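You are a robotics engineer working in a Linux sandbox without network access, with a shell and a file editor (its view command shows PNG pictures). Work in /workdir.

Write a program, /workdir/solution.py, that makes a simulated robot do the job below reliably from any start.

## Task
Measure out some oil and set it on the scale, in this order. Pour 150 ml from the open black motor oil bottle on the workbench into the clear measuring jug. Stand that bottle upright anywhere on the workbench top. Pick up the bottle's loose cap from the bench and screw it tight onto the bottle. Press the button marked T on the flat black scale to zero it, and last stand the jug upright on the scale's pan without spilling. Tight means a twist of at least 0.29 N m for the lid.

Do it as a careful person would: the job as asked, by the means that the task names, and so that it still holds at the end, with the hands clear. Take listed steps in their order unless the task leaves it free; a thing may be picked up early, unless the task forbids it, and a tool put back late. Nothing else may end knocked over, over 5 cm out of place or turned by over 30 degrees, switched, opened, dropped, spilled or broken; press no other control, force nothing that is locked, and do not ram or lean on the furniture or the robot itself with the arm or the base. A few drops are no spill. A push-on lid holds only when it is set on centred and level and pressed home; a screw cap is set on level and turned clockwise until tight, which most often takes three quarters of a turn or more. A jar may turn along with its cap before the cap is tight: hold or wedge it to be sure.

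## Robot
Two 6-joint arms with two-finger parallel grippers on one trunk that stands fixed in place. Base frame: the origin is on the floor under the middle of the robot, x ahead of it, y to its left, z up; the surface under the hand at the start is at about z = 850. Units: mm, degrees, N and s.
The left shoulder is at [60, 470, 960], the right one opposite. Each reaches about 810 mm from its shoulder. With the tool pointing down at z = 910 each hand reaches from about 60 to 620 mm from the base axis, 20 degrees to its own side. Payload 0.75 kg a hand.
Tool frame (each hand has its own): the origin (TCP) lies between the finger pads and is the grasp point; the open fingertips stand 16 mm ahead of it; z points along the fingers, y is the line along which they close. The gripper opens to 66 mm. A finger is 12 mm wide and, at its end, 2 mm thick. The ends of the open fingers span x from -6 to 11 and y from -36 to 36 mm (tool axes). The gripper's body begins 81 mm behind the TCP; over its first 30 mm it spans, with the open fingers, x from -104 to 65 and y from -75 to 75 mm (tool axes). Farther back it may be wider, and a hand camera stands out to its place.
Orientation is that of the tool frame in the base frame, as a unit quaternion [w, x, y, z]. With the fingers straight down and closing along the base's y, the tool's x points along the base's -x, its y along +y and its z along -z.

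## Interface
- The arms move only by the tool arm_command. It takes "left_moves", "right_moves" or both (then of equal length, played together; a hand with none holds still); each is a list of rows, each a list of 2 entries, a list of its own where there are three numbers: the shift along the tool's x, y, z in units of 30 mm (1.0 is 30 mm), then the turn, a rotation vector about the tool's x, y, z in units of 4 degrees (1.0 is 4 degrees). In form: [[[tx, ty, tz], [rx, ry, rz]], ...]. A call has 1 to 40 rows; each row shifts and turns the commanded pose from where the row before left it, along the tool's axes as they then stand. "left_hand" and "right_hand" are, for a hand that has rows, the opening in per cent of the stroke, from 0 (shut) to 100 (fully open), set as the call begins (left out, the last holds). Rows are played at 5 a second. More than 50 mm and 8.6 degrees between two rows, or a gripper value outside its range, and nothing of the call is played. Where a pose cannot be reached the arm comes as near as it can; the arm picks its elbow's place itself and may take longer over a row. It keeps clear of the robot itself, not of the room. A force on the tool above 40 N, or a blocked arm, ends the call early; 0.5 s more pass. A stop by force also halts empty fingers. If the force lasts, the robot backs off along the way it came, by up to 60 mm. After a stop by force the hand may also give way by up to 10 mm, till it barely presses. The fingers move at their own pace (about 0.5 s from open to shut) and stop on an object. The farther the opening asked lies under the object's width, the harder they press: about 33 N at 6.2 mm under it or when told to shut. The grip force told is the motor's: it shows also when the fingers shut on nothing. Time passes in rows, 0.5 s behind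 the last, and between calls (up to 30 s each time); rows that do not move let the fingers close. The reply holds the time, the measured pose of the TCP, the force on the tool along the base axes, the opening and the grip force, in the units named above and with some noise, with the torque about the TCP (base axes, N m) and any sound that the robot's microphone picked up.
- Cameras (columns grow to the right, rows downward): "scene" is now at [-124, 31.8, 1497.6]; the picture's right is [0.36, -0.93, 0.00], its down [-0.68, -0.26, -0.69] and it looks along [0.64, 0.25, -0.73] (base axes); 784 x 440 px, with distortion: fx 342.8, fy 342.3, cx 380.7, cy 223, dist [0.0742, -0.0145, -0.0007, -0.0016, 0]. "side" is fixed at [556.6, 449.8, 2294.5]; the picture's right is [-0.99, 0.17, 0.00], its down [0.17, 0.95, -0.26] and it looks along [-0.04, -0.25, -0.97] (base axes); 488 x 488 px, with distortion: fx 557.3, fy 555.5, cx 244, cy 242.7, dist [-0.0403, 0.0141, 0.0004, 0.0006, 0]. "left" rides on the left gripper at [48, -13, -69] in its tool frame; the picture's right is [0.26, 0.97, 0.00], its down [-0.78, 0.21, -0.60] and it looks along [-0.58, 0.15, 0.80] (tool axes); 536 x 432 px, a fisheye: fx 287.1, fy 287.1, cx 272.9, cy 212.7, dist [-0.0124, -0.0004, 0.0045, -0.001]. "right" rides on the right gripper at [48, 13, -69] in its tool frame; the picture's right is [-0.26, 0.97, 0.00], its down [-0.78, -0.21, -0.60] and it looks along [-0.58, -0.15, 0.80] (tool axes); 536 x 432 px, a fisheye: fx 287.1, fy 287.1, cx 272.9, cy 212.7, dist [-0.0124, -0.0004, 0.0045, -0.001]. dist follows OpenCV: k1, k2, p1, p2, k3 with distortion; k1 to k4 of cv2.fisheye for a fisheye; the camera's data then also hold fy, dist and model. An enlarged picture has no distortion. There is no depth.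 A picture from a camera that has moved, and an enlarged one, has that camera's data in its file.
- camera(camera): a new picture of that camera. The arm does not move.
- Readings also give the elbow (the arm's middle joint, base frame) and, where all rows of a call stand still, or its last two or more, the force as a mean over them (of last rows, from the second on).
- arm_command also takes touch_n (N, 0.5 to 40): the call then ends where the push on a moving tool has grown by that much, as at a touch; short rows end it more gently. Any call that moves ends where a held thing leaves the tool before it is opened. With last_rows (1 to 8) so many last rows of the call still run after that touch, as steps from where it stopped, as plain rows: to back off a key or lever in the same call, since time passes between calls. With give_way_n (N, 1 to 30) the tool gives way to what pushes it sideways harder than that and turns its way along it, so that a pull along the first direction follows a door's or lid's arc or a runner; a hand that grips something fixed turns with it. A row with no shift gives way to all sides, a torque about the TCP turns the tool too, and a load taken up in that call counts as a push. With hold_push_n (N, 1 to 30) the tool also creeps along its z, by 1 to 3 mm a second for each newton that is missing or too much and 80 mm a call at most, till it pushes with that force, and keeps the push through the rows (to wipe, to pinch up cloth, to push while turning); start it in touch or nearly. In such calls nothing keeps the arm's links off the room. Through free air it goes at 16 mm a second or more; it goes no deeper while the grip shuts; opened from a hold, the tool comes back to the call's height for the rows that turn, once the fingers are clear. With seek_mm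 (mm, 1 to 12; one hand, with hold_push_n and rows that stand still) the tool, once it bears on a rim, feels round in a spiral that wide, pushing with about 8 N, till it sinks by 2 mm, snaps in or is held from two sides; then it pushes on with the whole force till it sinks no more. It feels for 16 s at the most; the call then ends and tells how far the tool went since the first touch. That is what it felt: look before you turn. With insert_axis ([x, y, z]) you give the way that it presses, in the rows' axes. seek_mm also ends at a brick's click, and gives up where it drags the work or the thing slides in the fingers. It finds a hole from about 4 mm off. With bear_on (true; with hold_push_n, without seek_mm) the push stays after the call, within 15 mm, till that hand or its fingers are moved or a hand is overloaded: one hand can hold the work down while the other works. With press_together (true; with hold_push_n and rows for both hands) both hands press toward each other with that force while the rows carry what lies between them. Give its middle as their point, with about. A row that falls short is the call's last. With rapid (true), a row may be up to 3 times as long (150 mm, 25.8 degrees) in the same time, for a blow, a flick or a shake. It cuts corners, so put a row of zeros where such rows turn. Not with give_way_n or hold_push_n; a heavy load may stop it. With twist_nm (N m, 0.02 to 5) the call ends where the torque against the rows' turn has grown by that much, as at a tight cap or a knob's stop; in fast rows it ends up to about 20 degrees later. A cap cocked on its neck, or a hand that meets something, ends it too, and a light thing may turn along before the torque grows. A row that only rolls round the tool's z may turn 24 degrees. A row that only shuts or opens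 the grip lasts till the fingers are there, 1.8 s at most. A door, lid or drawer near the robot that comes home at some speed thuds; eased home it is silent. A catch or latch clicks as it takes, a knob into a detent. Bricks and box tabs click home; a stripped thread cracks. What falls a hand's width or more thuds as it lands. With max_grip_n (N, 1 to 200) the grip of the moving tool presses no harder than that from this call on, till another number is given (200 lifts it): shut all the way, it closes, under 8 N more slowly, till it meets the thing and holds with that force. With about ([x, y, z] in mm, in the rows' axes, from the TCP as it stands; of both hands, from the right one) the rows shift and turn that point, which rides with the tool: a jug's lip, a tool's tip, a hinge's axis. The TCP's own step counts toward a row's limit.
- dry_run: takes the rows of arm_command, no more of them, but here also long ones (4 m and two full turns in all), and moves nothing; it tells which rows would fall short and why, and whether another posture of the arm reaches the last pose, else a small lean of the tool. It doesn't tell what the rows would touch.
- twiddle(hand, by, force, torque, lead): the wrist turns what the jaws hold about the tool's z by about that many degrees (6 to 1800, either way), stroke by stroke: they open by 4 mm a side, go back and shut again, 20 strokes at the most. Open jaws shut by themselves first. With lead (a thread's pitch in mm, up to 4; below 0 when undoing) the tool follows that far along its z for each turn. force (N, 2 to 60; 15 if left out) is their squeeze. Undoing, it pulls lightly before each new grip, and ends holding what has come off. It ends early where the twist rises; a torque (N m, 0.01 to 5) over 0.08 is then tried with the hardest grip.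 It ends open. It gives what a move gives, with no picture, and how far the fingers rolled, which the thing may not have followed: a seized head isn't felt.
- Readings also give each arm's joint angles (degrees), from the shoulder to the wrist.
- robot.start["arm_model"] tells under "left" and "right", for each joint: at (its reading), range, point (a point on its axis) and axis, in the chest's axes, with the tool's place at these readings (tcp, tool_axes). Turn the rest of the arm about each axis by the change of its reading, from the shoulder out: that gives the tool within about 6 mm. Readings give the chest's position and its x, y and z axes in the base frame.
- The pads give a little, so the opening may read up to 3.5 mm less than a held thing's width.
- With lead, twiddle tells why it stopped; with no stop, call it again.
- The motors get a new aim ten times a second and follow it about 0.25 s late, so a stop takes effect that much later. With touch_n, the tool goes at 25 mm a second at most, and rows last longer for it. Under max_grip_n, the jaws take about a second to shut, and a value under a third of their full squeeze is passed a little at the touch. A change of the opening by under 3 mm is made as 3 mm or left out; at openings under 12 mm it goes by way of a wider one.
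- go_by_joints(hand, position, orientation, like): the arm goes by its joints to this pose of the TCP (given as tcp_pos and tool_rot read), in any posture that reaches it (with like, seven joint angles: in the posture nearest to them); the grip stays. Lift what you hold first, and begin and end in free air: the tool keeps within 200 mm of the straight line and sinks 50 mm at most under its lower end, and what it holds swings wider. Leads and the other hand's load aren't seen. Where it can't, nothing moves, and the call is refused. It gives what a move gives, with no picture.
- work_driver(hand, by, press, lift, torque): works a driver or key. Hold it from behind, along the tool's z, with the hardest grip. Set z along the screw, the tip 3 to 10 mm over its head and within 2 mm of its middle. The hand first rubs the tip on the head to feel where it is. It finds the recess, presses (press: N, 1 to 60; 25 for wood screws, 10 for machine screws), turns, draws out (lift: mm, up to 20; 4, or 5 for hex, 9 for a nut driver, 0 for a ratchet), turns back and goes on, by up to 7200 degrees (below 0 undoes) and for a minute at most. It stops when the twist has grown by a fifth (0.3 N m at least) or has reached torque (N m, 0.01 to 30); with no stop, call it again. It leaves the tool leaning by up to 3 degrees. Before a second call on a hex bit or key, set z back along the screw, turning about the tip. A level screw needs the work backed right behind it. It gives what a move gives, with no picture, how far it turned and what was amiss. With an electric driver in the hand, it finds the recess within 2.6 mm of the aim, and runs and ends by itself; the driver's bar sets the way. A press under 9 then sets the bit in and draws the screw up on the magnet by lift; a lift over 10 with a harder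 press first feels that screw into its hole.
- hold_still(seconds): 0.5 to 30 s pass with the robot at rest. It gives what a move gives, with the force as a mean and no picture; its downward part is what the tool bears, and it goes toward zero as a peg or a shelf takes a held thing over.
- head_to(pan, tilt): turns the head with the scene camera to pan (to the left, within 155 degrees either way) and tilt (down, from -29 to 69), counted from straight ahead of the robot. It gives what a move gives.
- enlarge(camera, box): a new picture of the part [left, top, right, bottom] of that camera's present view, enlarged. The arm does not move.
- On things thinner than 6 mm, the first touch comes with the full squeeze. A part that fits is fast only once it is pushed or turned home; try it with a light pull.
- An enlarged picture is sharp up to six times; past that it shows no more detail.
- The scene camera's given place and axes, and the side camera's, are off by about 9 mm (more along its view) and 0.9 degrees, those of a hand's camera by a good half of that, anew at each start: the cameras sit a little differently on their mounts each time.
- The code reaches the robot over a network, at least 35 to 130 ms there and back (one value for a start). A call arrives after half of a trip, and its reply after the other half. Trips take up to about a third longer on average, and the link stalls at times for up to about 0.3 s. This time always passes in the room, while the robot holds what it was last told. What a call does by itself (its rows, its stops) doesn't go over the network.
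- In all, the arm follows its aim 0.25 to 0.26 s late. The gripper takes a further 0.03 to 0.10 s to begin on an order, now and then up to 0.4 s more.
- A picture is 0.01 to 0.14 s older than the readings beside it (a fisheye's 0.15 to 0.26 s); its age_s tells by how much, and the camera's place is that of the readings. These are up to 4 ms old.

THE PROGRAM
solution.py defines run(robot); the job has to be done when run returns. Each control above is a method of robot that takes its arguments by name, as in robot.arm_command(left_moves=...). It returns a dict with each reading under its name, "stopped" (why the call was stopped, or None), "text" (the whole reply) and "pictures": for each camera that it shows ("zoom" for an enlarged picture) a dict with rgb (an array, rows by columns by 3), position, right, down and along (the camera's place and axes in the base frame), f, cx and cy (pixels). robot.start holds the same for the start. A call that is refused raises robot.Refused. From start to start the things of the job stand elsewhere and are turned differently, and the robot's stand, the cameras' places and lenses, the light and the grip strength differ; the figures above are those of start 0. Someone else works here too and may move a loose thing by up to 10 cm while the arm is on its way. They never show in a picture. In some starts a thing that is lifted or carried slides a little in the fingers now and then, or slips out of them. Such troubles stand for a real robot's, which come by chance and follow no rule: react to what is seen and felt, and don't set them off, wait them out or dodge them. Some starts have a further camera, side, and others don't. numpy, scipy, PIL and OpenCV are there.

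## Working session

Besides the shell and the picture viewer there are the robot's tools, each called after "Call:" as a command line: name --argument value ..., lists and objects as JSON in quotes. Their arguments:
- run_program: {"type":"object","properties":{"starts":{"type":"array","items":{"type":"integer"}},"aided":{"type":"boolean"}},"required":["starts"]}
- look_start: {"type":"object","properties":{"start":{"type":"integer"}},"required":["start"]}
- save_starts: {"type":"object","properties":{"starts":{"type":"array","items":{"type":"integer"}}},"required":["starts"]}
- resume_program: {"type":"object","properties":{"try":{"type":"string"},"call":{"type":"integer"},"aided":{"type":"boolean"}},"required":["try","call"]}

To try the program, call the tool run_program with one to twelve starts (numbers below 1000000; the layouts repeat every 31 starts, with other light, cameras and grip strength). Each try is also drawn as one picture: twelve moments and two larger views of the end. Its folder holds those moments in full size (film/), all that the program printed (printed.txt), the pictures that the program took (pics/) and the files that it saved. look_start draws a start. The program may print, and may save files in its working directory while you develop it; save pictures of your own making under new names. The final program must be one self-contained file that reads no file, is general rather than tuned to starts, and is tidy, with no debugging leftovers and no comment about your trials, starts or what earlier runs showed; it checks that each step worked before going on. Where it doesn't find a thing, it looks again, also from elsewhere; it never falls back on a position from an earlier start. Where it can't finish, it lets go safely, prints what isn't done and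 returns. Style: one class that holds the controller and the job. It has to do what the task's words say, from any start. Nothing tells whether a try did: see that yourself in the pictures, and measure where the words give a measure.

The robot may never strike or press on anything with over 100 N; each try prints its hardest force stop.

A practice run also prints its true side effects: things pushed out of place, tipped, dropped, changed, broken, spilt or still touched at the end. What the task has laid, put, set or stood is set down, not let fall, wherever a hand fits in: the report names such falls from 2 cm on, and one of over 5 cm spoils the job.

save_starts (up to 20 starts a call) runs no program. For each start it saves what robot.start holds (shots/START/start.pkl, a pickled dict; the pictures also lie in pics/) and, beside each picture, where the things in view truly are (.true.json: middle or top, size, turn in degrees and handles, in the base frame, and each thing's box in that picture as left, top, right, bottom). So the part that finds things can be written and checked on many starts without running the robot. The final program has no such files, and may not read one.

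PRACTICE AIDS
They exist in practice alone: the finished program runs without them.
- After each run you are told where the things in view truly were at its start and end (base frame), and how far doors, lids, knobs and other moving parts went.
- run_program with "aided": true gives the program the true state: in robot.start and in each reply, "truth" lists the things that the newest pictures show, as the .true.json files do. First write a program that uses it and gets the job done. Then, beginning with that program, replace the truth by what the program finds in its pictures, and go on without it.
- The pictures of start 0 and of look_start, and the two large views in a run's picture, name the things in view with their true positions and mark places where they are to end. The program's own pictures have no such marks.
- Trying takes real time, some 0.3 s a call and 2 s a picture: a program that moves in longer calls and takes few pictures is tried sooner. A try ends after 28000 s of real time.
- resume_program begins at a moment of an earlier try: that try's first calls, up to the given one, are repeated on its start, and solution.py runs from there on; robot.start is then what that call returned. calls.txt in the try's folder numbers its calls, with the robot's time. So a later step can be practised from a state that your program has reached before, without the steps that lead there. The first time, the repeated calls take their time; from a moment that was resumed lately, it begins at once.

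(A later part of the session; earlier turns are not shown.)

View /workdir/view/a.png

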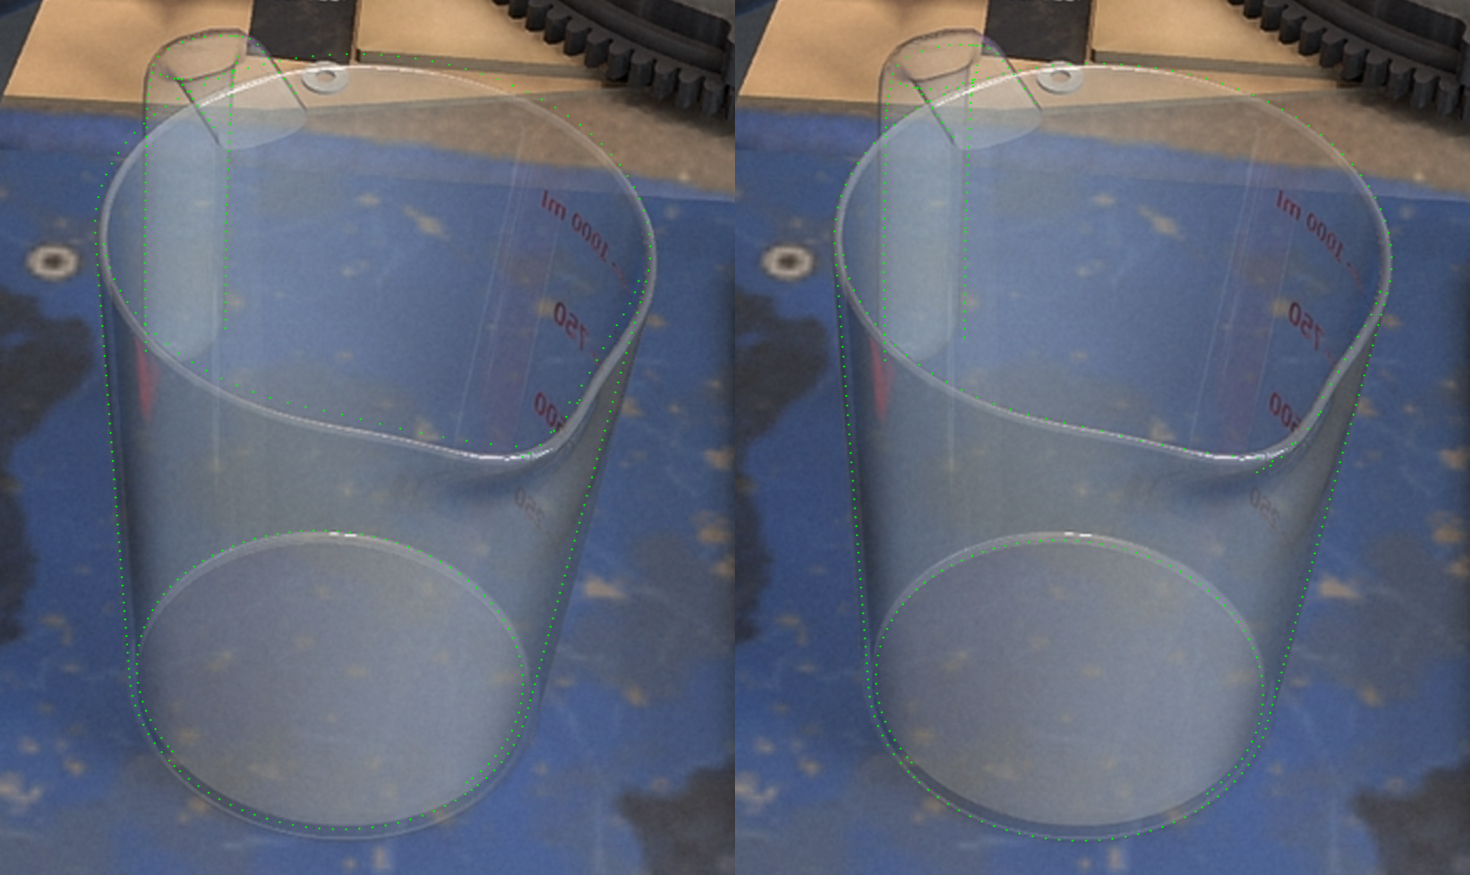

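```bash
cd /workdir && wc -l src/*.py && cat src/10_head.py src/20_geom.py src/30_fit.py
```

```text
   23 src/10_head.py
  375 src/20_geom.py
  191 src/30_fit.py
  199 src/40_things.py
   50 src/45_oil.py
  303 src/50_control.py
  114 src/55_world.py
  237 src/57_plan.py
  218 src/60_handling.py
  108 src/70_pour.py
  157 src/75_cap.py
   43 src/80_scale.py
   48 src/90_job.py
 2066 total
"""Pour 150 ml of oil into the jug, cap the bottle, zero the scale and stand the jug on it.

Units are mm, degrees, N and s, in the robot's base frame. The program first calibrates the head
camera, the hand cameras and the arms' joints against each other on the bench's paint. After that
it finds each thing by fitting its outline in enlarged pictures, and looks again before it grips.
"""
import contextlib
import functools
import itertools

import cv2
import numpy as np
from scipy.optimize import least_squares
from scipy.spatial.transform import Rotation

HANDS = ("left", "right")
JOINTS = [0, 1, 3, 4, 5, 6]
GIVE = np.array([0.35, 0.39, 0.28, 0.9, 0.75, 0.0])  # degrees that a joint yields to a N m
UP = np.array([0.0, 0.0, 1.0])
STILL = [[0.0, 0.0, 0.0], [0.0, 0.0, 0.0]]
BENCH_Z = 850.0
OIL_ML, TRAILING_ML = 150.0, 7.0  # the measure, and what still runs in after tipping back
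TWIST_NM = 0.46  # as read from the motors, with room for their friction and noise


# ---------------------------------------------------------------- geometry

def unit(v):
    v = np.asarray(v, float)
    return v / (np.linalg.norm(v, axis=-1, keepdims=True) + 1e-12)


def wrap(angle):
    return (angle + 180.0) % 360.0 - 180.0


def bearing(v):
    return float(np.degrees(np.arctan2(v[1], v[0])))


def level(heading):
    """The level unit vector with this heading."""
    a = np.radians(heading)
    return np.stack([np.cos(a), np.sin(a), np.zeros_like(a)], -1)


def ring(radius):
    """Six level offsets all round."""
    return list(radius * level(np.arange(0, 360, 60)))


def at_height(point, z):
    return np.array([point[0], point[1], z], float)


def turn(vector):
    """The rotation matrix of a rotation vector in degrees."""
    return cv2.Rodrigues(np.radians(np.asarray(vector, float)))[0]


def turn_vector(matrix):
    return np.degrees(Rotation.from_matrix(matrix).as_rotvec())


def tool_axes(heading, lean=0.0, roll=0.0):
    """Tool axes: fingers down, leaned toward the heading (90 is level), then rolled."""
    return turn([0, 0, heading]) @ turn([0, 180 - lean, 0]) @ turn([0, 0, roll])


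def placed(pose, points):
    """Base-frame points of points that are given in a pose's own axes."""
    return pose[0] + points @ pose[1].T


def local(pose, points):
    return (points - pose[0]) @ pose[1]


def compose(pose, inner):
    return placed(pose, inner[0]), pose[1] @ inner[1]


def relative(pose, other):
    return local(pose, other[0]), pose[1].T @ other[1]


def nudged(pose, change):
    """The pose after a shift and a turn along its own axes."""
    return compose(pose, (change[:3], turn(change[3:])))


def raised(pose, height):
    return pose[0] + UP * height, pose[1]


def inverse(pose):
    return -pose[0] @ pose[1], pose[1].T


def heading_of(pose):
    return bearing(pose[1][:, 0])


def tilt_of(pose):
    return float(np.degrees(np.arccos(np.clip(pose[1][2, 2], -1, 1))))


def standing(place, yaw=0.0, z=BENCH_Z):
    return at_height(place, z), turn([0, 0, yaw])


def either_way(pose):
    """A standing thing's pose, and the same turned half round."""
    return [pose, standing(pose[0], heading_of(pose) + 180)]


def blend(a, b, share):
    """The pose that lies this share of the way from pose a to pose b."""
    return a[0] + (b[0] - a[0]) * share, a[1] @ turn(turn_vector(a[1].T @ b[1]) * share)


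def gap(a, b):
    """Distance and angle between two poses."""
    return np.linalg.norm(b[0] - a[0]), np.linalg.norm(turn_vector(a[1].T @ b[1]))


# ---------------------------------------------------------------- cameras

def camera_of(picture):
    u, _, v = np.linalg.svd(np.array([picture[k] for k in ("right", "down", "along")], float).T)
    return {"p": np.array(picture["position"], float), "R": u @ v, "rgb": picture["rgb"],
            "f": np.array([picture["f"], picture.get("fy", picture["f"])], float),
            "c": np.array([picture["cx"], picture["cy"]], float),
            "fisheye": picture.get("model") == "fisheye", "dist": picture.get("dist")}


def shifted(cam, change):
    """The camera after a shift and a turn along the base axes."""
    return dict(cam, p=cam["p"] + change[:3], R=turn(change[3:6]) @ cam["R"])


def to_pixels(cam, d):
    k = cam["dist"]
    if cam["fisheye"]:
        r = np.hypot(d[..., 0], d[..., 1]) + 1e-12
        t = np.arctan2(r, d[..., 2])
        m = d[..., :2] * (t * np.polyval([k[3], k[2], k[1], k[0], 1], t * t) / r)[..., None]
    else:
        m = d[..., :2] / np.maximum(d[..., 2:], 1e-3)
        if k is not None:
            x, y = m[..., 0], m[..., 1]
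            r2 = np.minimum(x * x + y * y, 3.5)
            g = np.polyval([k[4], k[1], k[0], 1], r2)
            m = np.stack([x * g + 2 * k[2] * x * y + k[3] * (r2 + 2 * x * x),
                          y * g + k[2] * (r2 + 2 * y * y) + 2 * k[3] * x * y], -1)
    return m * cam["f"] + cam["c"]


def project(cam, points):
    return to_pixels(cam, (np.asarray(points, float) - cam["p"]) @ cam["R"])


def rays(cam, pixels):
    """The lines of sight of pixels, as unit vectors in the base frame."""
    pixels = np.asarray(pixels, float)
    m = (pixels - cam["c"]) / cam["f"]
    if cam["fisheye"]:
        k = cam["dist"]
        r = t = np.linalg.norm(m, axis=-1, keepdims=True) + 1e-12
        for _ in range(6):
            t = r / np.polyval([k[3], k[2], k[1], k[0], 1], t * t)
        d = np.concatenate([m * np.sin(t) / r, np.cos(t)], -1)
    else:
        d = np.concatenate([m, np.ones_like(m[..., :1])], -1)
        for _ in range(0 if cam["dist"] is None else 12):
            d[..., :2] += 0.85 * (pixels - to_pixels(cam, d)) / cam["f"]
    return unit(d) @ cam["R"].T


def meet_level(origin, directions, z):
    return origin + directions * ((z - origin[2]) / directions[..., 2])[..., None]


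def in_view(cam, pixels, margin=2):
    rows, columns = cam["rgb"].shape[:2]
    u, v = pixels[..., 0], pixels[..., 1]
    return (u > margin) & (u < columns - 1 - margin) & (v > margin) & (v < rows - 1 - margin)


def blur(image, sigma):
    return cv2.GaussianBlur(np.asarray(image, np.float32), (0, 0), sigma)


def disc(size):
    return cv2.getStructuringElement(cv2.MORPH_ELLIPSE, (size, size))


def level_grid(x_range, y_range, z, step=1.0):
    """Points of a level plane, laid out as seen from above with x up and y to the left."""
    xs = np.arange(x_range[1], x_range[0], -step)
    ys = np.arange(y_range[1], y_range[0], -step)
    return np.stack([*np.meshgrid(xs, ys, indexing="ij"), np.full((len(xs), len(ys)), z)], -1)


def grid_points(grid, cells):
    """The points of a level grid at (column, row) cells."""
    cells = np.asarray(cells, float)
    return (grid[0, 0] + cells[..., :1] * (grid[0, 1] - grid[0, 0])
            + cells[..., 1:] * (grid[1, 0] - grid[0, 0]))


def drape(cams, grid):
    """What the cameras show at a grid of points, and where any of them shows something."""
    image = np.zeros(grid.shape, np.float32)
    seen = np.zeros(grid.shape[:2], bool)
    for cam in cams:
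        uv = project(cam, grid).astype(np.float32)
        inside = in_view(cam, uv) & ((grid - cam["p"]) @ cam["R"][:, 2] > 0)
        part = cv2.remap(cam["rgb"].astype(np.float32), uv[..., 0], uv[..., 1], cv2.INTER_LINEAR)
        both = inside & seen
        if both.sum() > 500:
            part *= image[both].mean(0) / part[both].mean(0)
        image[inside & ~seen] = part[inside & ~seen]
        seen |= inside
    return image, seen


# ---------------------------------------------------------------- arm kinematics

def arm_of(start, hand):
    """Link lengths, joint senses and ranges of one arm, from the robot's own model."""
    model = start["arm_model"][hand]
    points = np.array(model["point"], float) + start["chest position"]
    shoulder, elbow, wrist = points[1], points[3], points[5]
    sense = float(np.sign(model["axis"][0][2]))
    upper = elbow - shoulder
    ahead = level(sense * model["at"][0])
    return {"shoulder": shoulder, "upper": np.linalg.norm(upper),
            "fore": np.linalg.norm(wrist - elbow),
            "tool": np.linalg.norm(np.array(model["tcp"]) + start["chest position"] - wrist),
            "crank": np.degrees(np.arctan2(upper @ ahead, upper[2])) - model["at"][1],
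            "sense": np.array([sense, 1, 1, sense, 1, sense]),
            "range": np.array(model["range"], float)[JOINTS]}


def arm_chain(arm, joints):
    """Elbow, wrist, TCP and tool axes at these joint angles."""
    q = joints * arm["sense"]
    base = turn([0, 0, q[0]])
    elbow = arm["shoulder"] + (base @ turn([0, q[1] + arm["crank"], 0]))[:, 2] * arm["upper"]
    fore = base @ turn([0, q[1] + q[2] - 90, 0])
    wrist = elbow + fore[:, 0] * arm["fore"]
    axes = fore @ turn([q[3], 0, 0]) @ turn([0, q[4], 0]) @ turn([q[5], 0, 0]) @ turn([0, 90, 0])
    return elbow, wrist, wrist + axes[:, 2] * arm["tool"], axes


def arm_joints(arm, pose, like=None):
    """The joint angles for a pose, with the wrist posture nearest to like; None if too far."""
    reach = pose[0] - pose[1][:, 2] * arm["tool"] - arm["shoulder"]
    span, a, b = np.linalg.norm(reach), arm["upper"], arm["fore"]
    if not 60 < span < a + b - 1:
        return None
    rise = np.degrees(np.arctan2(reach[2], np.hypot(reach[0], reach[1])))
    upper = rise + np.degrees(np.arccos((a * a + span * span - b * b) / (2 * a * span)))
    fore = rise - np.degrees(np.arccos((b * b + span * span - a * a) / (2 * b * span)))
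    shoulder = 90 - upper - arm["crank"]
    m = (turn([0, 0, bearing(reach)]) @ turn([0, -fore, 0])).T @ pose[1] @ turn([0, -90, 0])
    twist, bend, roll = np.degrees([np.arctan2(m[1, 0], -m[2, 0]),
                                    np.arccos(np.clip(m[0, 0], -1, 1)),
                                    np.arctan2(m[0, 1], m[0, 2])])
    first = [bearing(reach), shoulder, 90 - fore - shoulder]
    options = [np.array(first + wrist) * arm["sense"]
               for wrist in ([twist, bend, roll], [wrap(twist + 180), -bend, wrap(roll + 180)])]
    return min(options, key=lambda q: abs(q[3] - (0 if like is None else like[3])))


def joint_torques(arm, joints, force, moment):
    """The N m that a force at the wrist and a moment come to at each joint."""
    wrist, axes = arm_chain(arm, joints)[1::2]
    moves = [arm_chain(arm, joints + step)[1::2] for step in 0.01 * np.eye(6)]
    return np.array([np.dot(force, moved - wrist) / 1000
                     + np.dot(moment, np.radians(turn_vector(turned @ axes.T)))
                     for moved, turned in moves]) / np.radians(0.01)


def joint_friction(arm, joints):
    """The N m that each joint needs to slide; the shoulder's grows with its load."""
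    elbow, wrist, tcp, _ = arm_chain(arm, joints)
    lever = np.linalg.norm((0.6 * elbow + 0.55 * wrist + 0.45 * tcp - 1.6 * arm["shoulder"])[:2])
    return np.array([0.22, 0.75 + 0.0033 * lever, 1.55, 0.07, 0.32, 0.01])


def arm_foot(arm, errors):
    """The true pose of the arm's foot, as a shift and a turn of the base frame."""
    rotation = turn([errors[9], errors[10], 0])
    return arm["shoulder"] + errors[6:9] - rotation @ arm["shoulder"], rotation


def corrected(arm, joints, errors, pose):
    """Where a pose that rides on the tool truly is, given where it is read."""
    read = arm_chain(arm, joints)[2:]
    true = compose(arm_foot(arm, errors), arm_chain(arm, joints + errors[:6])[2:])
    return compose(true, relative(read, pose))


def hand_camera(arm, joints, errors, cam):
    """A hand camera with the errors of the arm and of its mount taken out."""
    axes = arm_chain(arm, joints)[3]
    mounted = cam["p"] + axes @ errors[11:14], turn(axes @ errors[14:17]) @ cam["R"]
    p, rotation = corrected(arm, joints, errors, mounted)
    return dict(cam, p=p, R=rotation)


# ---------------------------------------------------------------- matching the bench's paint

def blueness(image):
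    return np.log(image[..., 2] + 8.0) - np.log(image[..., 0] + 8.0)


def paint_pattern(image, seen):
    """The chips and scratches of the blue paint, evened out, and where the paint is."""
    blue = blueness(blur(image, 1.0))
    typical = np.percentile(blue[seen], 85) if seen.any() else 1.0
    paint = ((blue > max(0.3 * typical, 0.08)) & seen).astype(np.uint8)
    paint = cv2.morphologyEx(paint, cv2.MORPH_OPEN, disc(5))
    paint = cv2.morphologyEx(paint, cv2.MORPH_CLOSE, disc(21)) & seen.astype(np.uint8)
    paint = cv2.erode(paint, disc(7)).astype(np.float32)
    red = np.log(image[..., 0] + 8.0) * paint
    detail = paint * (blur(red, 1.5) / (blur(paint, 1.5) + 1e-3)
                      - blur(red, 6) / (blur(paint, 6) + 1e-3))
    spread = np.sqrt(blur(detail ** 2, 15) / (blur(paint, 15) + 1e-3)) + 0.004
    return np.clip(detail / spread, -2, 3.5), paint


def peak_offset(before, at, after):
    return 0.5 * (before - after) / (before - 2 * at + after - 1e-9)


def match_patches(chart, pattern, paint, search, half=24):
    """Rows of (column, row) in the pattern and (column, row) of the same patch in the chart."""
    found = []
    padded = cv2.copyMakeBorder(chart, search, search, search, search, cv2.BORDER_CONSTANT)
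    size = 2 * half + 1
    energy = np.sqrt(np.maximum(cv2.boxFilter(padded ** 2, -1, (size, size)), 0.5)) * size
    for r in range(half, chart.shape[0] - half, half):
        for c in range(half, chart.shape[1] - half, half):
            window = np.s_[r - half:r + half + 1, c - half:c + half + 1]
            if paint[window].mean() < 0.7:
                continue
            area = padded[r - half:r + half + 1 + 2 * search, c - half:c + half + 1 + 2 * search]
            score = cv2.matchTemplate(area, pattern[window], cv2.TM_CCORR)
            score /= np.linalg.norm(pattern[window]) + 1e-6
            score /= energy[r:r + 2 * search + 1, c:c + 2 * search + 1]
            i, j = np.unravel_index(score.argmax(), score.shape)
            if score[i, j] > 0.35 and 0 < min(i, j) and max(i, j) < 2 * search:
                found.append([c, r, c + j - search + peak_offset(*score[i, j - 1:j + 2]),
                              r + i - search + peak_offset(*score[i - 1:i + 2, j])])
    return np.array(found).reshape(-1, 4)


def bench_misfit(cam, sights, targets):
    return (meet_level(cam["p"], sights @ cam["R"].T, BENCH_Z) - targets)[:, :2].ravel()


def register(cam, grid, chart):
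    """Match a hand picture to the chart: sights in the camera's axes and their bench points."""
    change = np.zeros(6)
    for search, slack in ((60, 12.0), (12, 2.0), (5, 0.7)):
        moved = shifted(cam, change)
        pairs = match_patches(chart, *paint_pattern(*drape([moved], grid)), search)
        if len(pairs) < 10:
            return None
        moves = pairs[:, 2:] - pairs[:, :2]
        apart = np.linalg.norm(pairs[:, None, :2] - pairs[None, :, :2], axis=-1)
        agree = np.linalg.norm(moves[:, None] - moves[None], axis=-1) < 3 + 0.1 * apart
        pairs = pairs[agree[(agree & (apart < 150)).sum(1).argmax()]]
        sights = unit(grid_points(grid, pairs[:, :2]) - moved["p"]) @ moved["R"]
        targets = grid_points(grid, pairs[:, 2:])
        for scale in (slack, slack / 3):
            fit = least_squares(lambda x: np.r_[bench_misfit(shifted(cam, x), sights, targets),
                                                x / [25, 25, 25, 8, 8, 8]],
                                change, loss="cauchy", f_scale=max(scale, 0.7), max_nfev=25)
            change = fit.x
    good = np.linalg.norm(fit.fun[:-6].reshape(-1, 2), axis=1) < 1.5
    if good.sum() < 15 or good.mean() < 0.6:
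        return None
    keep = np.flatnonzero(good)
    keep = keep[np.linspace(0, len(keep) - 1, min(len(keep), 60)).astype(int)]
    return sights[keep], targets[keep]


def match_weights(cam, sights, targets):
    """Weights of one picture's matches, which share a little play in the arm's pose."""
    play = np.diag([0.25, 0.25, 0.25, 0.04, 0.04, 0.04])
    base = bench_misfit(cam, sights, targets)
    shared = np.array([bench_misfit(shifted(cam, x), sights, targets) - base for x in play]).T
    values, vectors = np.linalg.eigh(shared @ shared.T + 0.4 ** 2 * np.eye(len(base)))
    return (vectors / np.sqrt(values)).T


# ---------------------------------------------------------------- fitting outlines

def mesh_edges(grid):
    """Convex edges of a mesh of rings: middles, vectors and the normals of the two faces."""
    after = np.roll(grid, -1, 1)
    normals = unit(np.cross(after[:-1] - grid[1:], after[1:] - grid[:-1]))
    centres = (grid[:-1] + grid[1:] + after[:-1] + after[1:]) / 4
    kinds = [(grid[:-1], grid[1:], np.roll(normals, 1, 1), normals,
              centres - np.roll(centres, 1, 1)),
             (grid[1:-1], after[1:-1], normals[:-1], normals[1:], centres[1:] - centres[:-1])]
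    edges = [np.stack([(a + b) / 2, b - a, n, m], -2)[((m - n) * step).sum(-1) > 1e-6]
             for a, b, n, m, step in kinds]
    return np.concatenate(edges)


def finer(table, step):
    """A table of rows that begin with a radius and a height, filled in to this spacing."""
    table = np.array(table, float)
    parts = [np.linspace(a, b, int(np.hypot(*(b - a)[:2]) / step) + 1, endpoint=False)
             for a, b in zip(table[:-1], table[1:])]
    return np.concatenate(parts + [table[-1:]])


def rounded(table, count=72, step=3.0):
    """Rings from rows of half length, height, half width and corner radius, from the bottom up."""
    around = level(np.r_[0, np.arange(0.5, 360), 360])
    rings = []
    for length, z, width, corner in finer(table, step):
        ring = np.sign(around.round(9)) * [length - corner, width - corner, 0] + corner * around
        way = np.r_[0, np.cumsum(np.linalg.norm(np.diff(ring, axis=0), axis=1))]
        marks = np.linspace(0, way[-1], count, endpoint=False)
        rings.append(np.stack([np.interp(marks, way, v) for v in ring.T], -1) + z * UP)
    return np.array(rings)


def lathe(profile, count=72, step=3.0):
    """The rings of a round thing with this profile of radii and heights."""
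    return rounded([(r, z, r, r) for r, z in profile], count, step)


def outline(edges, eye):
    """Points, outward normals and lengths of the line where a mesh turns away from the eye."""
    sight = unit(eye - edges[:, 0])
    a, b = (edges[:, 2] * sight).sum(1), (edges[:, 3] * sight).sum(1)
    on = a * b < 0
    edges, sight = edges[on], sight[on]
    normals = unit(np.abs(b[on, None]) * edges[:, 2] + np.abs(a[on, None]) * edges[:, 3])
    lengths = np.abs((np.cross(normals, sight) * edges[:, 1]).sum(1))
    keep = lengths > 0.2
    return edges[keep, 0], normals[keep], lengths[keep]


def sample(image, uv):
    uv = np.asarray(uv, np.float32)
    flat = uv.reshape(-1, uv.shape[-2], 2)
    values = cv2.remap(image, flat[..., 0], flat[..., 1], cv2.INTER_LINEAR,
                       borderMode=cv2.BORDER_REPLICATE)
    return values.reshape(uv.shape[:-1] + image.shape[2:])


def seen_outline(cam, edges, pose):
    """The outline within a picture: own points, pixels, normals, pixels a mm and lengths."""
    points, normals, lengths = outline(edges, local(pose, cam["p"]))
    uv = project(cam, placed(pose, points))
    along = np.cross(normals, unit(points - local(pose, cam["p"])))
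    tangents = project(cam, placed(pose, points + 0.1 * along)) - uv
    outward = project(cam, placed(pose, points + 0.1 * normals)) - uv
    across = unit(tangents[:, ::-1] * [1, -1])
    scale = (across * outward).sum(1) * 10
    inside = in_view(cam, uv, 4)
    return [v[inside] for v in (points, uv, across * np.sign(scale)[:, None], np.abs(scale),
                                lengths)]


def hidden(cam, points):
    """Which points lie behind the camera's blockers."""
    blockers = cam.get("blockers", np.empty((0, 3))) - cam["p"]
    sights = points - cam["p"]
    depths = unit(sights) @ blockers.T
    return (((blockers ** 2).sum(1) - depths ** 2 < 11 ** 2)
            & (depths < np.linalg.norm(sights, axis=1)[:, None] - 8)).any(1)


def find_edges(image, uv, across, reach, strength):
    """How many pixels outward the best edge lies from each point, and how strong it is."""
    steps = np.linspace(-1, 1, 2 * int(np.max(reach, initial=2)) + 9)
    offsets = steps * (np.reshape(reach, (-1, 1)) + 1.5)
    spots = uv[:, None] + offsets[..., None] * across[:, None]
    sideways = across[:, None, ::-1] * [1, -1]
    rise = sum(sample(image, spots + side + across[:, None])
               - sample(image, spots + side - across[:, None])
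               for side in (-1.5 * sideways, 0, 1.5 * sideways)) / 3
    power = strength(rise)
    peaks = (power[:, 1:-1] >= power[:, :-2]) & (power[:, 1:-1] > power[:, 2:])
    rated = power[:, 1:-1] * peaks * np.exp(-1.2 * steps[1:-1] ** 2)
    rows, best = np.arange(len(uv)), rated.argmax(1) + 1
    fine = peak_offset(power[rows, best - 1], power[rows, best], power[rows, best + 1])
    shift = offsets[rows, best] + np.clip(fine, -1, 1) * (offsets[:, 1] - offsets[:, 0])
    return shift, power[rows, best] * (rated.max(1, initial=0) > 0)


def edge_directions(image, faint):
    """Each pixel's edge direction at twice its angle, with a length that nears 1 on clear edges."""
    du, dv = (cv2.Sobel(image, cv2.CV_32F, *order, scale=0.25).reshape(*image.shape[:2], -1)
              for order in ((1, 0), (0, 1)))
    field = np.stack([(du * du - dv * dv).sum(-1), (2 * du * dv).sum(-1)], -1)
    return field / ((du * du + dv * dv).sum(-1) + faint ** 2)[..., None]


def doubled(across):
    u, v = across.T
    return np.c_[u * u - v * v, 2 * u * v]


def agreement(cam, thing, field, pose):
    """How well a thing's outline lies along the edges of a picture; 1 is enough."""
    points, uv, across, _, lengths = seen_outline(cam, thing["edges"], pose)
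    if len(uv) < 8:
        return 0.0
    shown = lengths * ~hidden(cam, placed(pose, points))
    whole = outline(thing["edges"], local(pose, cam["p"]))[2].sum()
    along = (sample(field, uv) * doubled(across)).sum(1)
    return float(along @ shown / max(shown.sum(), whole / 2) / 0.38)


def snap_outline(cam, thing, image, pose, spread, reaches):
    """Draw a thing's outline onto the nearest edges; also gives the share of it that meets one."""
    spread, change = np.array(spread, float), np.zeros(6)
    free = np.flatnonzero(spread > 0)
    for reach in reaches:
        now = nudged(pose, change)
        points, uv, across, scale, lengths = seen_outline(cam, thing["edges"], now)
        if len(uv) < 8:
            return pose, 0.0
        shift, power = find_edges(image, uv, across, reach * scale, thing["strength"])
        moves = [project(cam, placed(nudged(pose, change + 0.1 * step), points)) - uv
                 for step in np.eye(6)[free]]
        slopes, misses = 10 * (np.array(moves) * across).sum(-1).T / scale[:, None], shift / scale
        shown = lengths * ~hidden(cam, placed(now, points))
        trust, step = shown * np.clip(power, 0, 1), np.zeros(len(free))
        for width in reach * np.array([1.0, 0.6, 0.4, 0.3, 0.25, 0.25]):
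            w = trust / (1 + ((misses - slopes @ step) / width) ** 2) ** 2 / 2
            step = np.linalg.solve((slopes.T * w) @ slopes + np.diag(spread[free] ** -2),
                                   (slopes.T * w) @ misses - change[free] / spread[free] ** 2)
        change[free] += step
    met = trust @ (np.abs(misses - slopes @ step) < 0.7)
    return nudged(pose, change), met / max(shown.sum(), lengths.sum() / 2)


def fit_outline(cam, thing, guesses, spread, reaches=(6, 4, 2, 1.2)):
    """A thing's best pose in a picture from these guesses, and how well it fits; 1 is enough."""
    image = thing["image"](cam["rgb"])
    field = blur(edge_directions(image, thing["faint"]), 0.6)
    poses, shares = zip(*[snap_outline(cam, thing, image, guess, spread, reaches)
                          for guess in guesses])
    fits = np.array([agreement(cam, thing, field, pose) for pose in poses])
    merits = fits / 5 + shares
    best = np.argmax(merits > merits.max() - 0.02)
    return poses[best], float(fits[best])


def search(cam, thing, x_range, y_range, step, count, z=BENCH_Z):
    """The best separate standing poses in an area, by how their outlines lie along edges."""
    grid = level_grid(x_range, y_range, z, step)
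    field = edge_directions(thing["image"](cam["rgb"]), thing["faint"])
    per_mm = cam["f"][0] / np.linalg.norm(grid.mean((0, 1)) - cam["p"])
    field = blur(field, max(0.4 * step * per_mm, 0.6))
    found = []
    for rows in np.array_split(grid, 1 + int(np.ptp(x_range) / 110), 0):
        for block in np.array_split(rows, 1 + int(np.ptp(y_range) / 110), 1):
            spots = block.reshape(-1, 3)
            middle = spots.mean(0)
            for yaw in np.arange(0, thing["period"], 2 * step):
                pose = standing(middle, yaw, z)
                points, uv, across, _, lengths = seen_outline(cam, thing["edges"], pose)
                if len(uv) < 20:
                    continue
                way = np.cumsum(lengths)
                pick = np.searchsorted(way, np.linspace(0, 0.999, 150) * way[-1])
                points, uv = placed(pose, points[pick]), uv[pick]
                slopes = np.array([project(cam, points + axis) - uv for axis in np.eye(3)[:2]])
                values = sample(field, uv + np.tensordot((spots - middle)[:, :2], slopes, 1))
                scores = values.reshape(len(spots), -1) @ doubled(across[pick]).ravel()
                found.append((scores.max(), spots[scores.argmax()], yaw))
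    best = []
    for _, spot, yaw in sorted(found, key=lambda entry: -entry[0]):
        if len(best) < count and all(np.linalg.norm(spot - other[0]) > 30 for other in best):
            best.append(standing(spot, yaw, z))
    return best
```

```bash
cd /workdir && cat src/40_things.py src/45_oil.py
```

```text
# ---------------------------------------------------------------- the things

def redness(rgb):
    rgb = blur(rgb, 0.8)
    return ((rgb[..., 0] - rgb[..., 1:].max(-1)) / (rgb.max(-1) + 25))[..., None]


def log_colours(rgb):
    return blur(np.log(rgb + 20.0), 0.8)


def contrast(full):
    return lambda rise: np.linalg.norm(rise, axis=-1) / full


def jug_edges():
    """A tapered beaker with its spout toward -x and a flat hook of a handle toward +x."""
    wall = lathe([(0.1, 0), (48, 0), (48.8, 1.5), (JUG_RADIUS, JUG_HEIGHT),
                  (JUG_RADIUS - 1.5, JUG_HEIGHT), (JUG_RADIUS - 1.7, JUG_HEIGHT - 3)], 96)
    angles = np.arange(96) * 360 / 96
    spout = np.clip(1 - np.abs(angles - 180) / 36, 0, 1) ** 1.6
    rise = np.clip((wall[..., 2] - 107) / (JUG_HEIGHT - 107), 0, 1) ** 2
    wall += 14.3 * (spout * rise)[..., None] * level(angles)
    path = np.insert(finer([(57, 133), (80, 132), (90, 125), (93, 112), (92, 70), (89, 34)], 3),
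                     1, 0, axis=1)
    normals = np.cross([0, 1, 0], unit(np.gradient(path, axis=0)))
    around = level(np.arange(16) * 22.5)
    handle = path[:, None] + 4.5 * around[:, :1] * normals[:, None] + 11 * around * [0, 1, 0]
    floor = lathe([(46.5, 1.5), (47, 2.5), (0.1, 2.5)], 96, 50)
    return np.concatenate([mesh_edges(part) for part in (wall, handle, floor)])


def bottle_edges(neck):
    """A flat bottle that is long in x, up to a round top with this profile."""
    body = [(0.1, 0, 0.1, 0.1), (53, 0, 24, 15), (56.5, 2, 27, 17), (58.1, 6, 28.5, 18.5),
            (58.1, 135, 28.5, 18.5), (57.7, 148, 27.8, 18.5), (54.3, 158, 26.8, 19.5),
            (43, 170, 23.7, 19.3), (30.3, 182, 22, 18), (19, 192, 18.8, 17)]
    return mesh_edges(rounded(body + [(r, z, r, r) for r, z in neck], 96))


def scale_edges():
    """The rims of a flat slab, of its display and of its button, which lie toward -x."""
    def rim(length, width, corner, z, count):
        return rounded([(length - 4, z - 0.5, width - 4, 0.1), (length, z, width, corner),
                        (0.1, z, 0.1, 0.1)], count, 200)

    parts = (rim(110, 85, 20, PAN_Z, 240), rim(12, 30, 0.5, PAN_Z, 64) + DISPLAY * [1, 1, 0],
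             rim(9, 9, 9, BUTTON[2], 24) + BUTTON * [1, 1, 0])
    return np.concatenate([mesh_edges(part) for part in parts])


def lit_display(shades):
    """Whether a scale is much brighter at its display than around it."""
    spots = DISPLAY + level_grid((-9, 9), (-27, 27), 0, 3.0)
    return np.median(shades(spots)) > 1.6 * np.median(shades(spots + [32, 0, 0]))


def black_body(shades):
    """Whether a bottle is much darker below its shoulder than the bench round its foot."""
    around = level(np.arange(0, 360, 5))[None]
    body = around * [40, 12, 0] + UP * np.arange(120, 160, 5)[:, None, None]
    return np.percentile(shades(body), 30) < 0.8 * np.median(shades(around * [95, 70, 0]))


CAP_HEIGHT, CAP_TIGHT_Z = 22.0, 205.0
MOUTH_Z, MOUTH_RADIUS = 223.0, 16.6
JUG_HEIGHT, JUG_RADIUS = 145.0, 59.1
PAN_Z = 18.0
PAN, DISPLAY, BUTTON = np.array([[18, 0, PAN_Z], [-86, 0, PAN_Z], [-86, -55, PAN_Z + 3]])
CAP_PROFILE = np.array([(0.1, 0), (19.8, 0), (19.8, 1.5), (19.4, 2), (19.3, 20.3),
                        (18, CAP_HEIGHT), (0.1, CAP_HEIGHT)])
THINGS = {
    "cap": {"edges": mesh_edges(lathe(CAP_PROFILE, 48)), "image": redness,
            "strength": lambda rise: -rise[..., 0] / 0.12, "faint": 0.15, "period": 1},
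    "bottle": {"edges": bottle_edges([(16.5, 198), (16.6, 210), (16.2, 210), (16.2, 207)]),
               "image": log_colours, "strength": contrast(0.12), "faint": 0.08, "period": 180,
               "looks": black_body},
    "jug": {"edges": jug_edges(), "image": log_colours, "strength": contrast(0.06),
            "faint": 0.04, "period": 360},
    "scale": {"edges": scale_edges(), "image": log_colours, "strength": contrast(0.12),
              "faint": 0.08, "period": 360, "looks": lit_display}}
CAPPED = dict(THINGS["bottle"], edges=bottle_edges(
    [(16.5, 198), *(CAP_PROFILE[3:] + [0, CAP_TIGHT_Z])]))
MOUTH = dict(THINGS["bottle"], edges=mesh_edges(lathe(
    [(16.7, 205), (16.7, 210), (16.3, 210), (16.3, 199), (22, 197)])))
GRIPS = {"cap": (62, (33, 43)), "bottle": (66, (28, 43)), "jug": (38, (0.3, 12))}  # open, shut
FOUND = {"cap": 1.0, "bottle": 1.0, "jug": 0.85, "scale": 1.0}  # the clear jug shows less
FLAT_SIDES = (52, 62)
SOLIDS = {"cap": [(-20, 20, 20, 0, 22, 20)],
          "bottle": [(-58.5, 58.5, 29, 0, 165, 15), (-45, 45, 25, 0, 182, 18),
                     (-30, 30, 22, 0, 194, 18), (-20, 20, 20, 0, 230, 20)],
          "jug": [(-60, 60, 60, 0, 145, 60), (-74, 0, 20, 110, 145, 15), (0, 101, 12, 25, 140, 3)],
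          "scale": [(-110, 110, 85, 0, 21, 15)]}


def refit(thing, cam, pose, offsets=()):
    """The pose of a standing thing close to a guess, and how well it fits; 1 is enough."""
    guesses = [(pose[0] + offset, pose[1]) for offset in (0, *offsets)]
    pose, fit = fit_outline(cam, thing, guesses, [8, 8, 0, 0, 0, 6 * (thing["period"] > 1)])
    shades = blur(cam["rgb"].max(-1), 1.0)
    if "looks" in thing and not thing["looks"](
            lambda points: sample(shades, project(cam, placed(pose, points)))):
        fit *= 0.7
    return pose, fit


def locate(thing, cam, guess, span=15.0):
    """Like refit, for a guess that is farther off and may be turned any way."""
    x, y, z = guess[0]
    found = search(cam, thing, (x - span, x + span), (y - span, y + span), 1.5, 1, z)
    return refit(thing, cam, found[0]) if found else (guess, 0.0)


def best_of(fits, enough):
    """The pose that fits best, or None if none fits well enough."""
    pose, fit = max(fits, key=lambda entry: entry[1], default=(None, 0.0))
    return pose if fit >= enough else None


# ---------------------------------------------------------------- room to move

def box_points(low, high, step=14.0):
    """Points on the faces of a box."""
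    axes = [np.linspace(a, b, int(np.ceil(abs(b - a) / step)) + 1) for a, b in zip(low, high)]
    points = np.stack(np.meshgrid(*axes), -1).reshape(-1, 3)
    return points[((points == low) | (points == high)).any(1)]


def hand_points(opening):
    """Points on the gripper's body and both fingers, in the tool's axes."""
    parts = [((-29, 6, -74), (31, 30, -45)), ((-19, 4, -45), (22, 24, -28)),
             ((-11, 2, -28), (15, 16, -8)), ((-6, 0, -8), (11, 6, 16))]
    finger = np.concatenate([box_points(*part) for part in parts]) + [0, opening / 2, 0]
    body = [((-22, -76, -101), (22, 76, -74)), ((-116, -24, -139), (-38, 24, -97)),
            ((20, -30, -96), (65, 30, -69)), ((-42, -42, -235), (42, 42, -101))]
    return np.concatenate([finger, finger * [1, -1, 1]] + [box_points(*part) for part in body])


def solid_distance(pose, solid, points):
    """Distances to an upright block: its ends in x, half width, foot, top and corner radius."""
    start, end, width, foot, top, corner = solid
    d = (np.abs(local(pose, points) - [(start + end) / 2, 0, (foot + top) / 2])
         - [(end - start) / 2 - corner, width - corner, (top - foot) / 2])
    side = np.linalg.norm(np.maximum(d[:, :2], 0), axis=1) + np.minimum(d[:, :2].max(1), 0) - corner
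    return (np.hypot(np.maximum(side, 0), np.maximum(d[:, 2], 0))
            + np.minimum(np.maximum(side, d[:, 2]), 0))


@functools.cache
def thing_points(name):
    """Points all over a thing, in its own axes."""
    points = THINGS[name]["edges"][:, 0]
    return points[np.unique((points / 12).round(), axis=0, return_index=True)[1]]


def pour_pose(way, tilt):
    """The bottle, rolled to its right by this tilt, on a way that takes its lip over the jug."""
    jug, heading, lift = way
    axes = turn([0, 0, heading]) @ turn([tilt, 0, 0])
    heights = np.array([263, 261, 229, 188, 180]) + lift * np.array([1, 0.8, 0.45, 0.22, 0])
    lip = (jug + level(heading + 90) * np.interp(tilt, [0, 30, 55], [180, 102, 24])
           + UP * np.interp(tilt, [0, 30, 55, 80, 100], heights))
    return lip - axes @ [0, -MOUTH_RADIUS, MOUTH_Z], axes


SIDE_GRASP = np.array([-5.0, 0.0, 110.0]), tool_axes(0, 90)
HOLD_GRASP = np.array([-22.0, 0.0, 120.0]), tool_axes(0, 90)
HOLD_LOOK = np.array([-75.0, 0.0, 245.0]), HOLD_GRASP[1]
FINGERTIP = np.array([2.5, 0.0, 16.0])
SAFE_Z, HOVER, LIFT = BENCH_Z + 295, 52.0, 28.0
OPEN_HAND = hand_points(66)
HAND_WITH_BOTTLE = np.concatenate([OPEN_HAND, local(SIDE_GRASP, thing_points("bottle"))])


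def neck_grasps(radial):
    """Grips on the bottle's neck, for an arm that comes along this heading in the bottle's axes."""
    return [(UP * (216 - 0.04 * lean), tool_axes(radial + aside, lean))
            for lean in (0, 15, 30, 45) for aside in (0, -30, 30, -60, 60)]


def cap_grasps(radial, leans=(0,)):
    return [(UP * (2 + level(lean) @ [16, 11, 0]), tool_axes(radial + aside, lean))
            for lean in leans for aside in sorted(range(-160, 161, 20), key=abs)]


def rim_grasps(radial):
    """Pinches on the jug's wall, well away from its handle and its spout."""
    grasps = []
    for lean, aside, side in itertools.product((0, 20, 32, 42),
                                               (0, 20, -20, 40, -40, 60, -60, 90, -90), (1, -1)):
        around = radial + aside + 90 * side
        if 32 < abs(wrap(around)) < 135:
            depth = 22 - 0.0035 * lean ** 2
            axes = turn(4 * level(around + 90)) @ tool_axes(radial + aside, lean)
            grasps.append((level(around) * (JUG_RADIUS - 0.8 - 0.07 * (depth + lean))
                           + level(radial + aside) * 0.25 * lean + UP * (JUG_HEIGHT - depth), axes))
    return grasps


# ---------------------------------------------------------------- the oil in the jug

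JUG_FLOOR, JUG_BORE, JUG_FLARE = 4.5, 47.1, 0.0718
WALL_HEIGHTS = np.arange(-8, 60, 0.1)


def yellowness(cam, points):
    colour = np.log(sample(cam["rgb"].astype(np.float32), project(cam, points)) + 8.0)
    return (colour[..., 0] + colour[..., 1]) / 2 - colour[..., 2]


def jug_tints(cam, jug):
    """How yellow the jug's floor is, and its far and its near wall at each height."""
    floor = jug + UP * JUG_FLOOR + (level(np.arange(0, 360, 6))
                                    * 42 * np.sqrt(np.linspace(0.02, 1, 20))[:, None, None])
    heights, around = WALL_HEIGHTS[:, None, None], bearing(jug - cam["p"]) + np.arange(-50, 50)
    walls = [jug + UP * heights + (JUG_BORE + JUG_FLARE * heights) * level(around + side)
             for side in (0, 180)]
    return [yellowness(cam, points) for points in (floor, *walls)]


def tint_edge(tints, weights, low=-np.inf, high=np.inf):
    """Where a wall's weighted tints just below and just above add up to the most, and to what."""
    means = np.convolve(np.sort(tints, axis=1)[:, 20:80].mean(1), np.ones(20) / 20, "valid")
    heights = WALL_HEIGHTS[20:-19]
    sums = (weights[0] * means[:-20] + weights[1] * means[20:]) * (low < heights) * (heights < high)
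    return heights[sums.argmax()], sums.max()


def jug_volume(height):
    """The ml that the jug holds up to this height over its foot."""
    top, bottom = JUG_BORE + JUG_FLARE * height, JUG_BORE + JUG_FLARE * JUG_FLOOR
    return np.pi * (top ** 3 - bottom ** 3) / (3000 * JUG_FLARE)


def oil_volume(tints, empty):
    """The ml in the jug, from the oil's lower edge and its surface on the far and the near wall."""
    floor, far, near = (now - before for now, before in zip(tints, empty))
    puddle = 20.0 * float(np.mean(floor > 0.1))
    back, back_contrast = tint_edge(far, (1, -1.3), low=0)
    front, _ = tint_edge(near, (1, -1), back - 3.5, back + 1.5)
    foot, foot_contrast = tint_edge(near, (-1.3, 1), high=11)
    if puddle < 4 or back_contrast < 0.025:
        return puddle
    depth = back - JUG_FLOOR
    if depth > 4 and foot_contrast > 0.06:
        depth = 0.35 * back + 0.65 * front - foot - 0.55
    return max(float(jug_volume(JUG_FLOOR + depth)), puddle)
```

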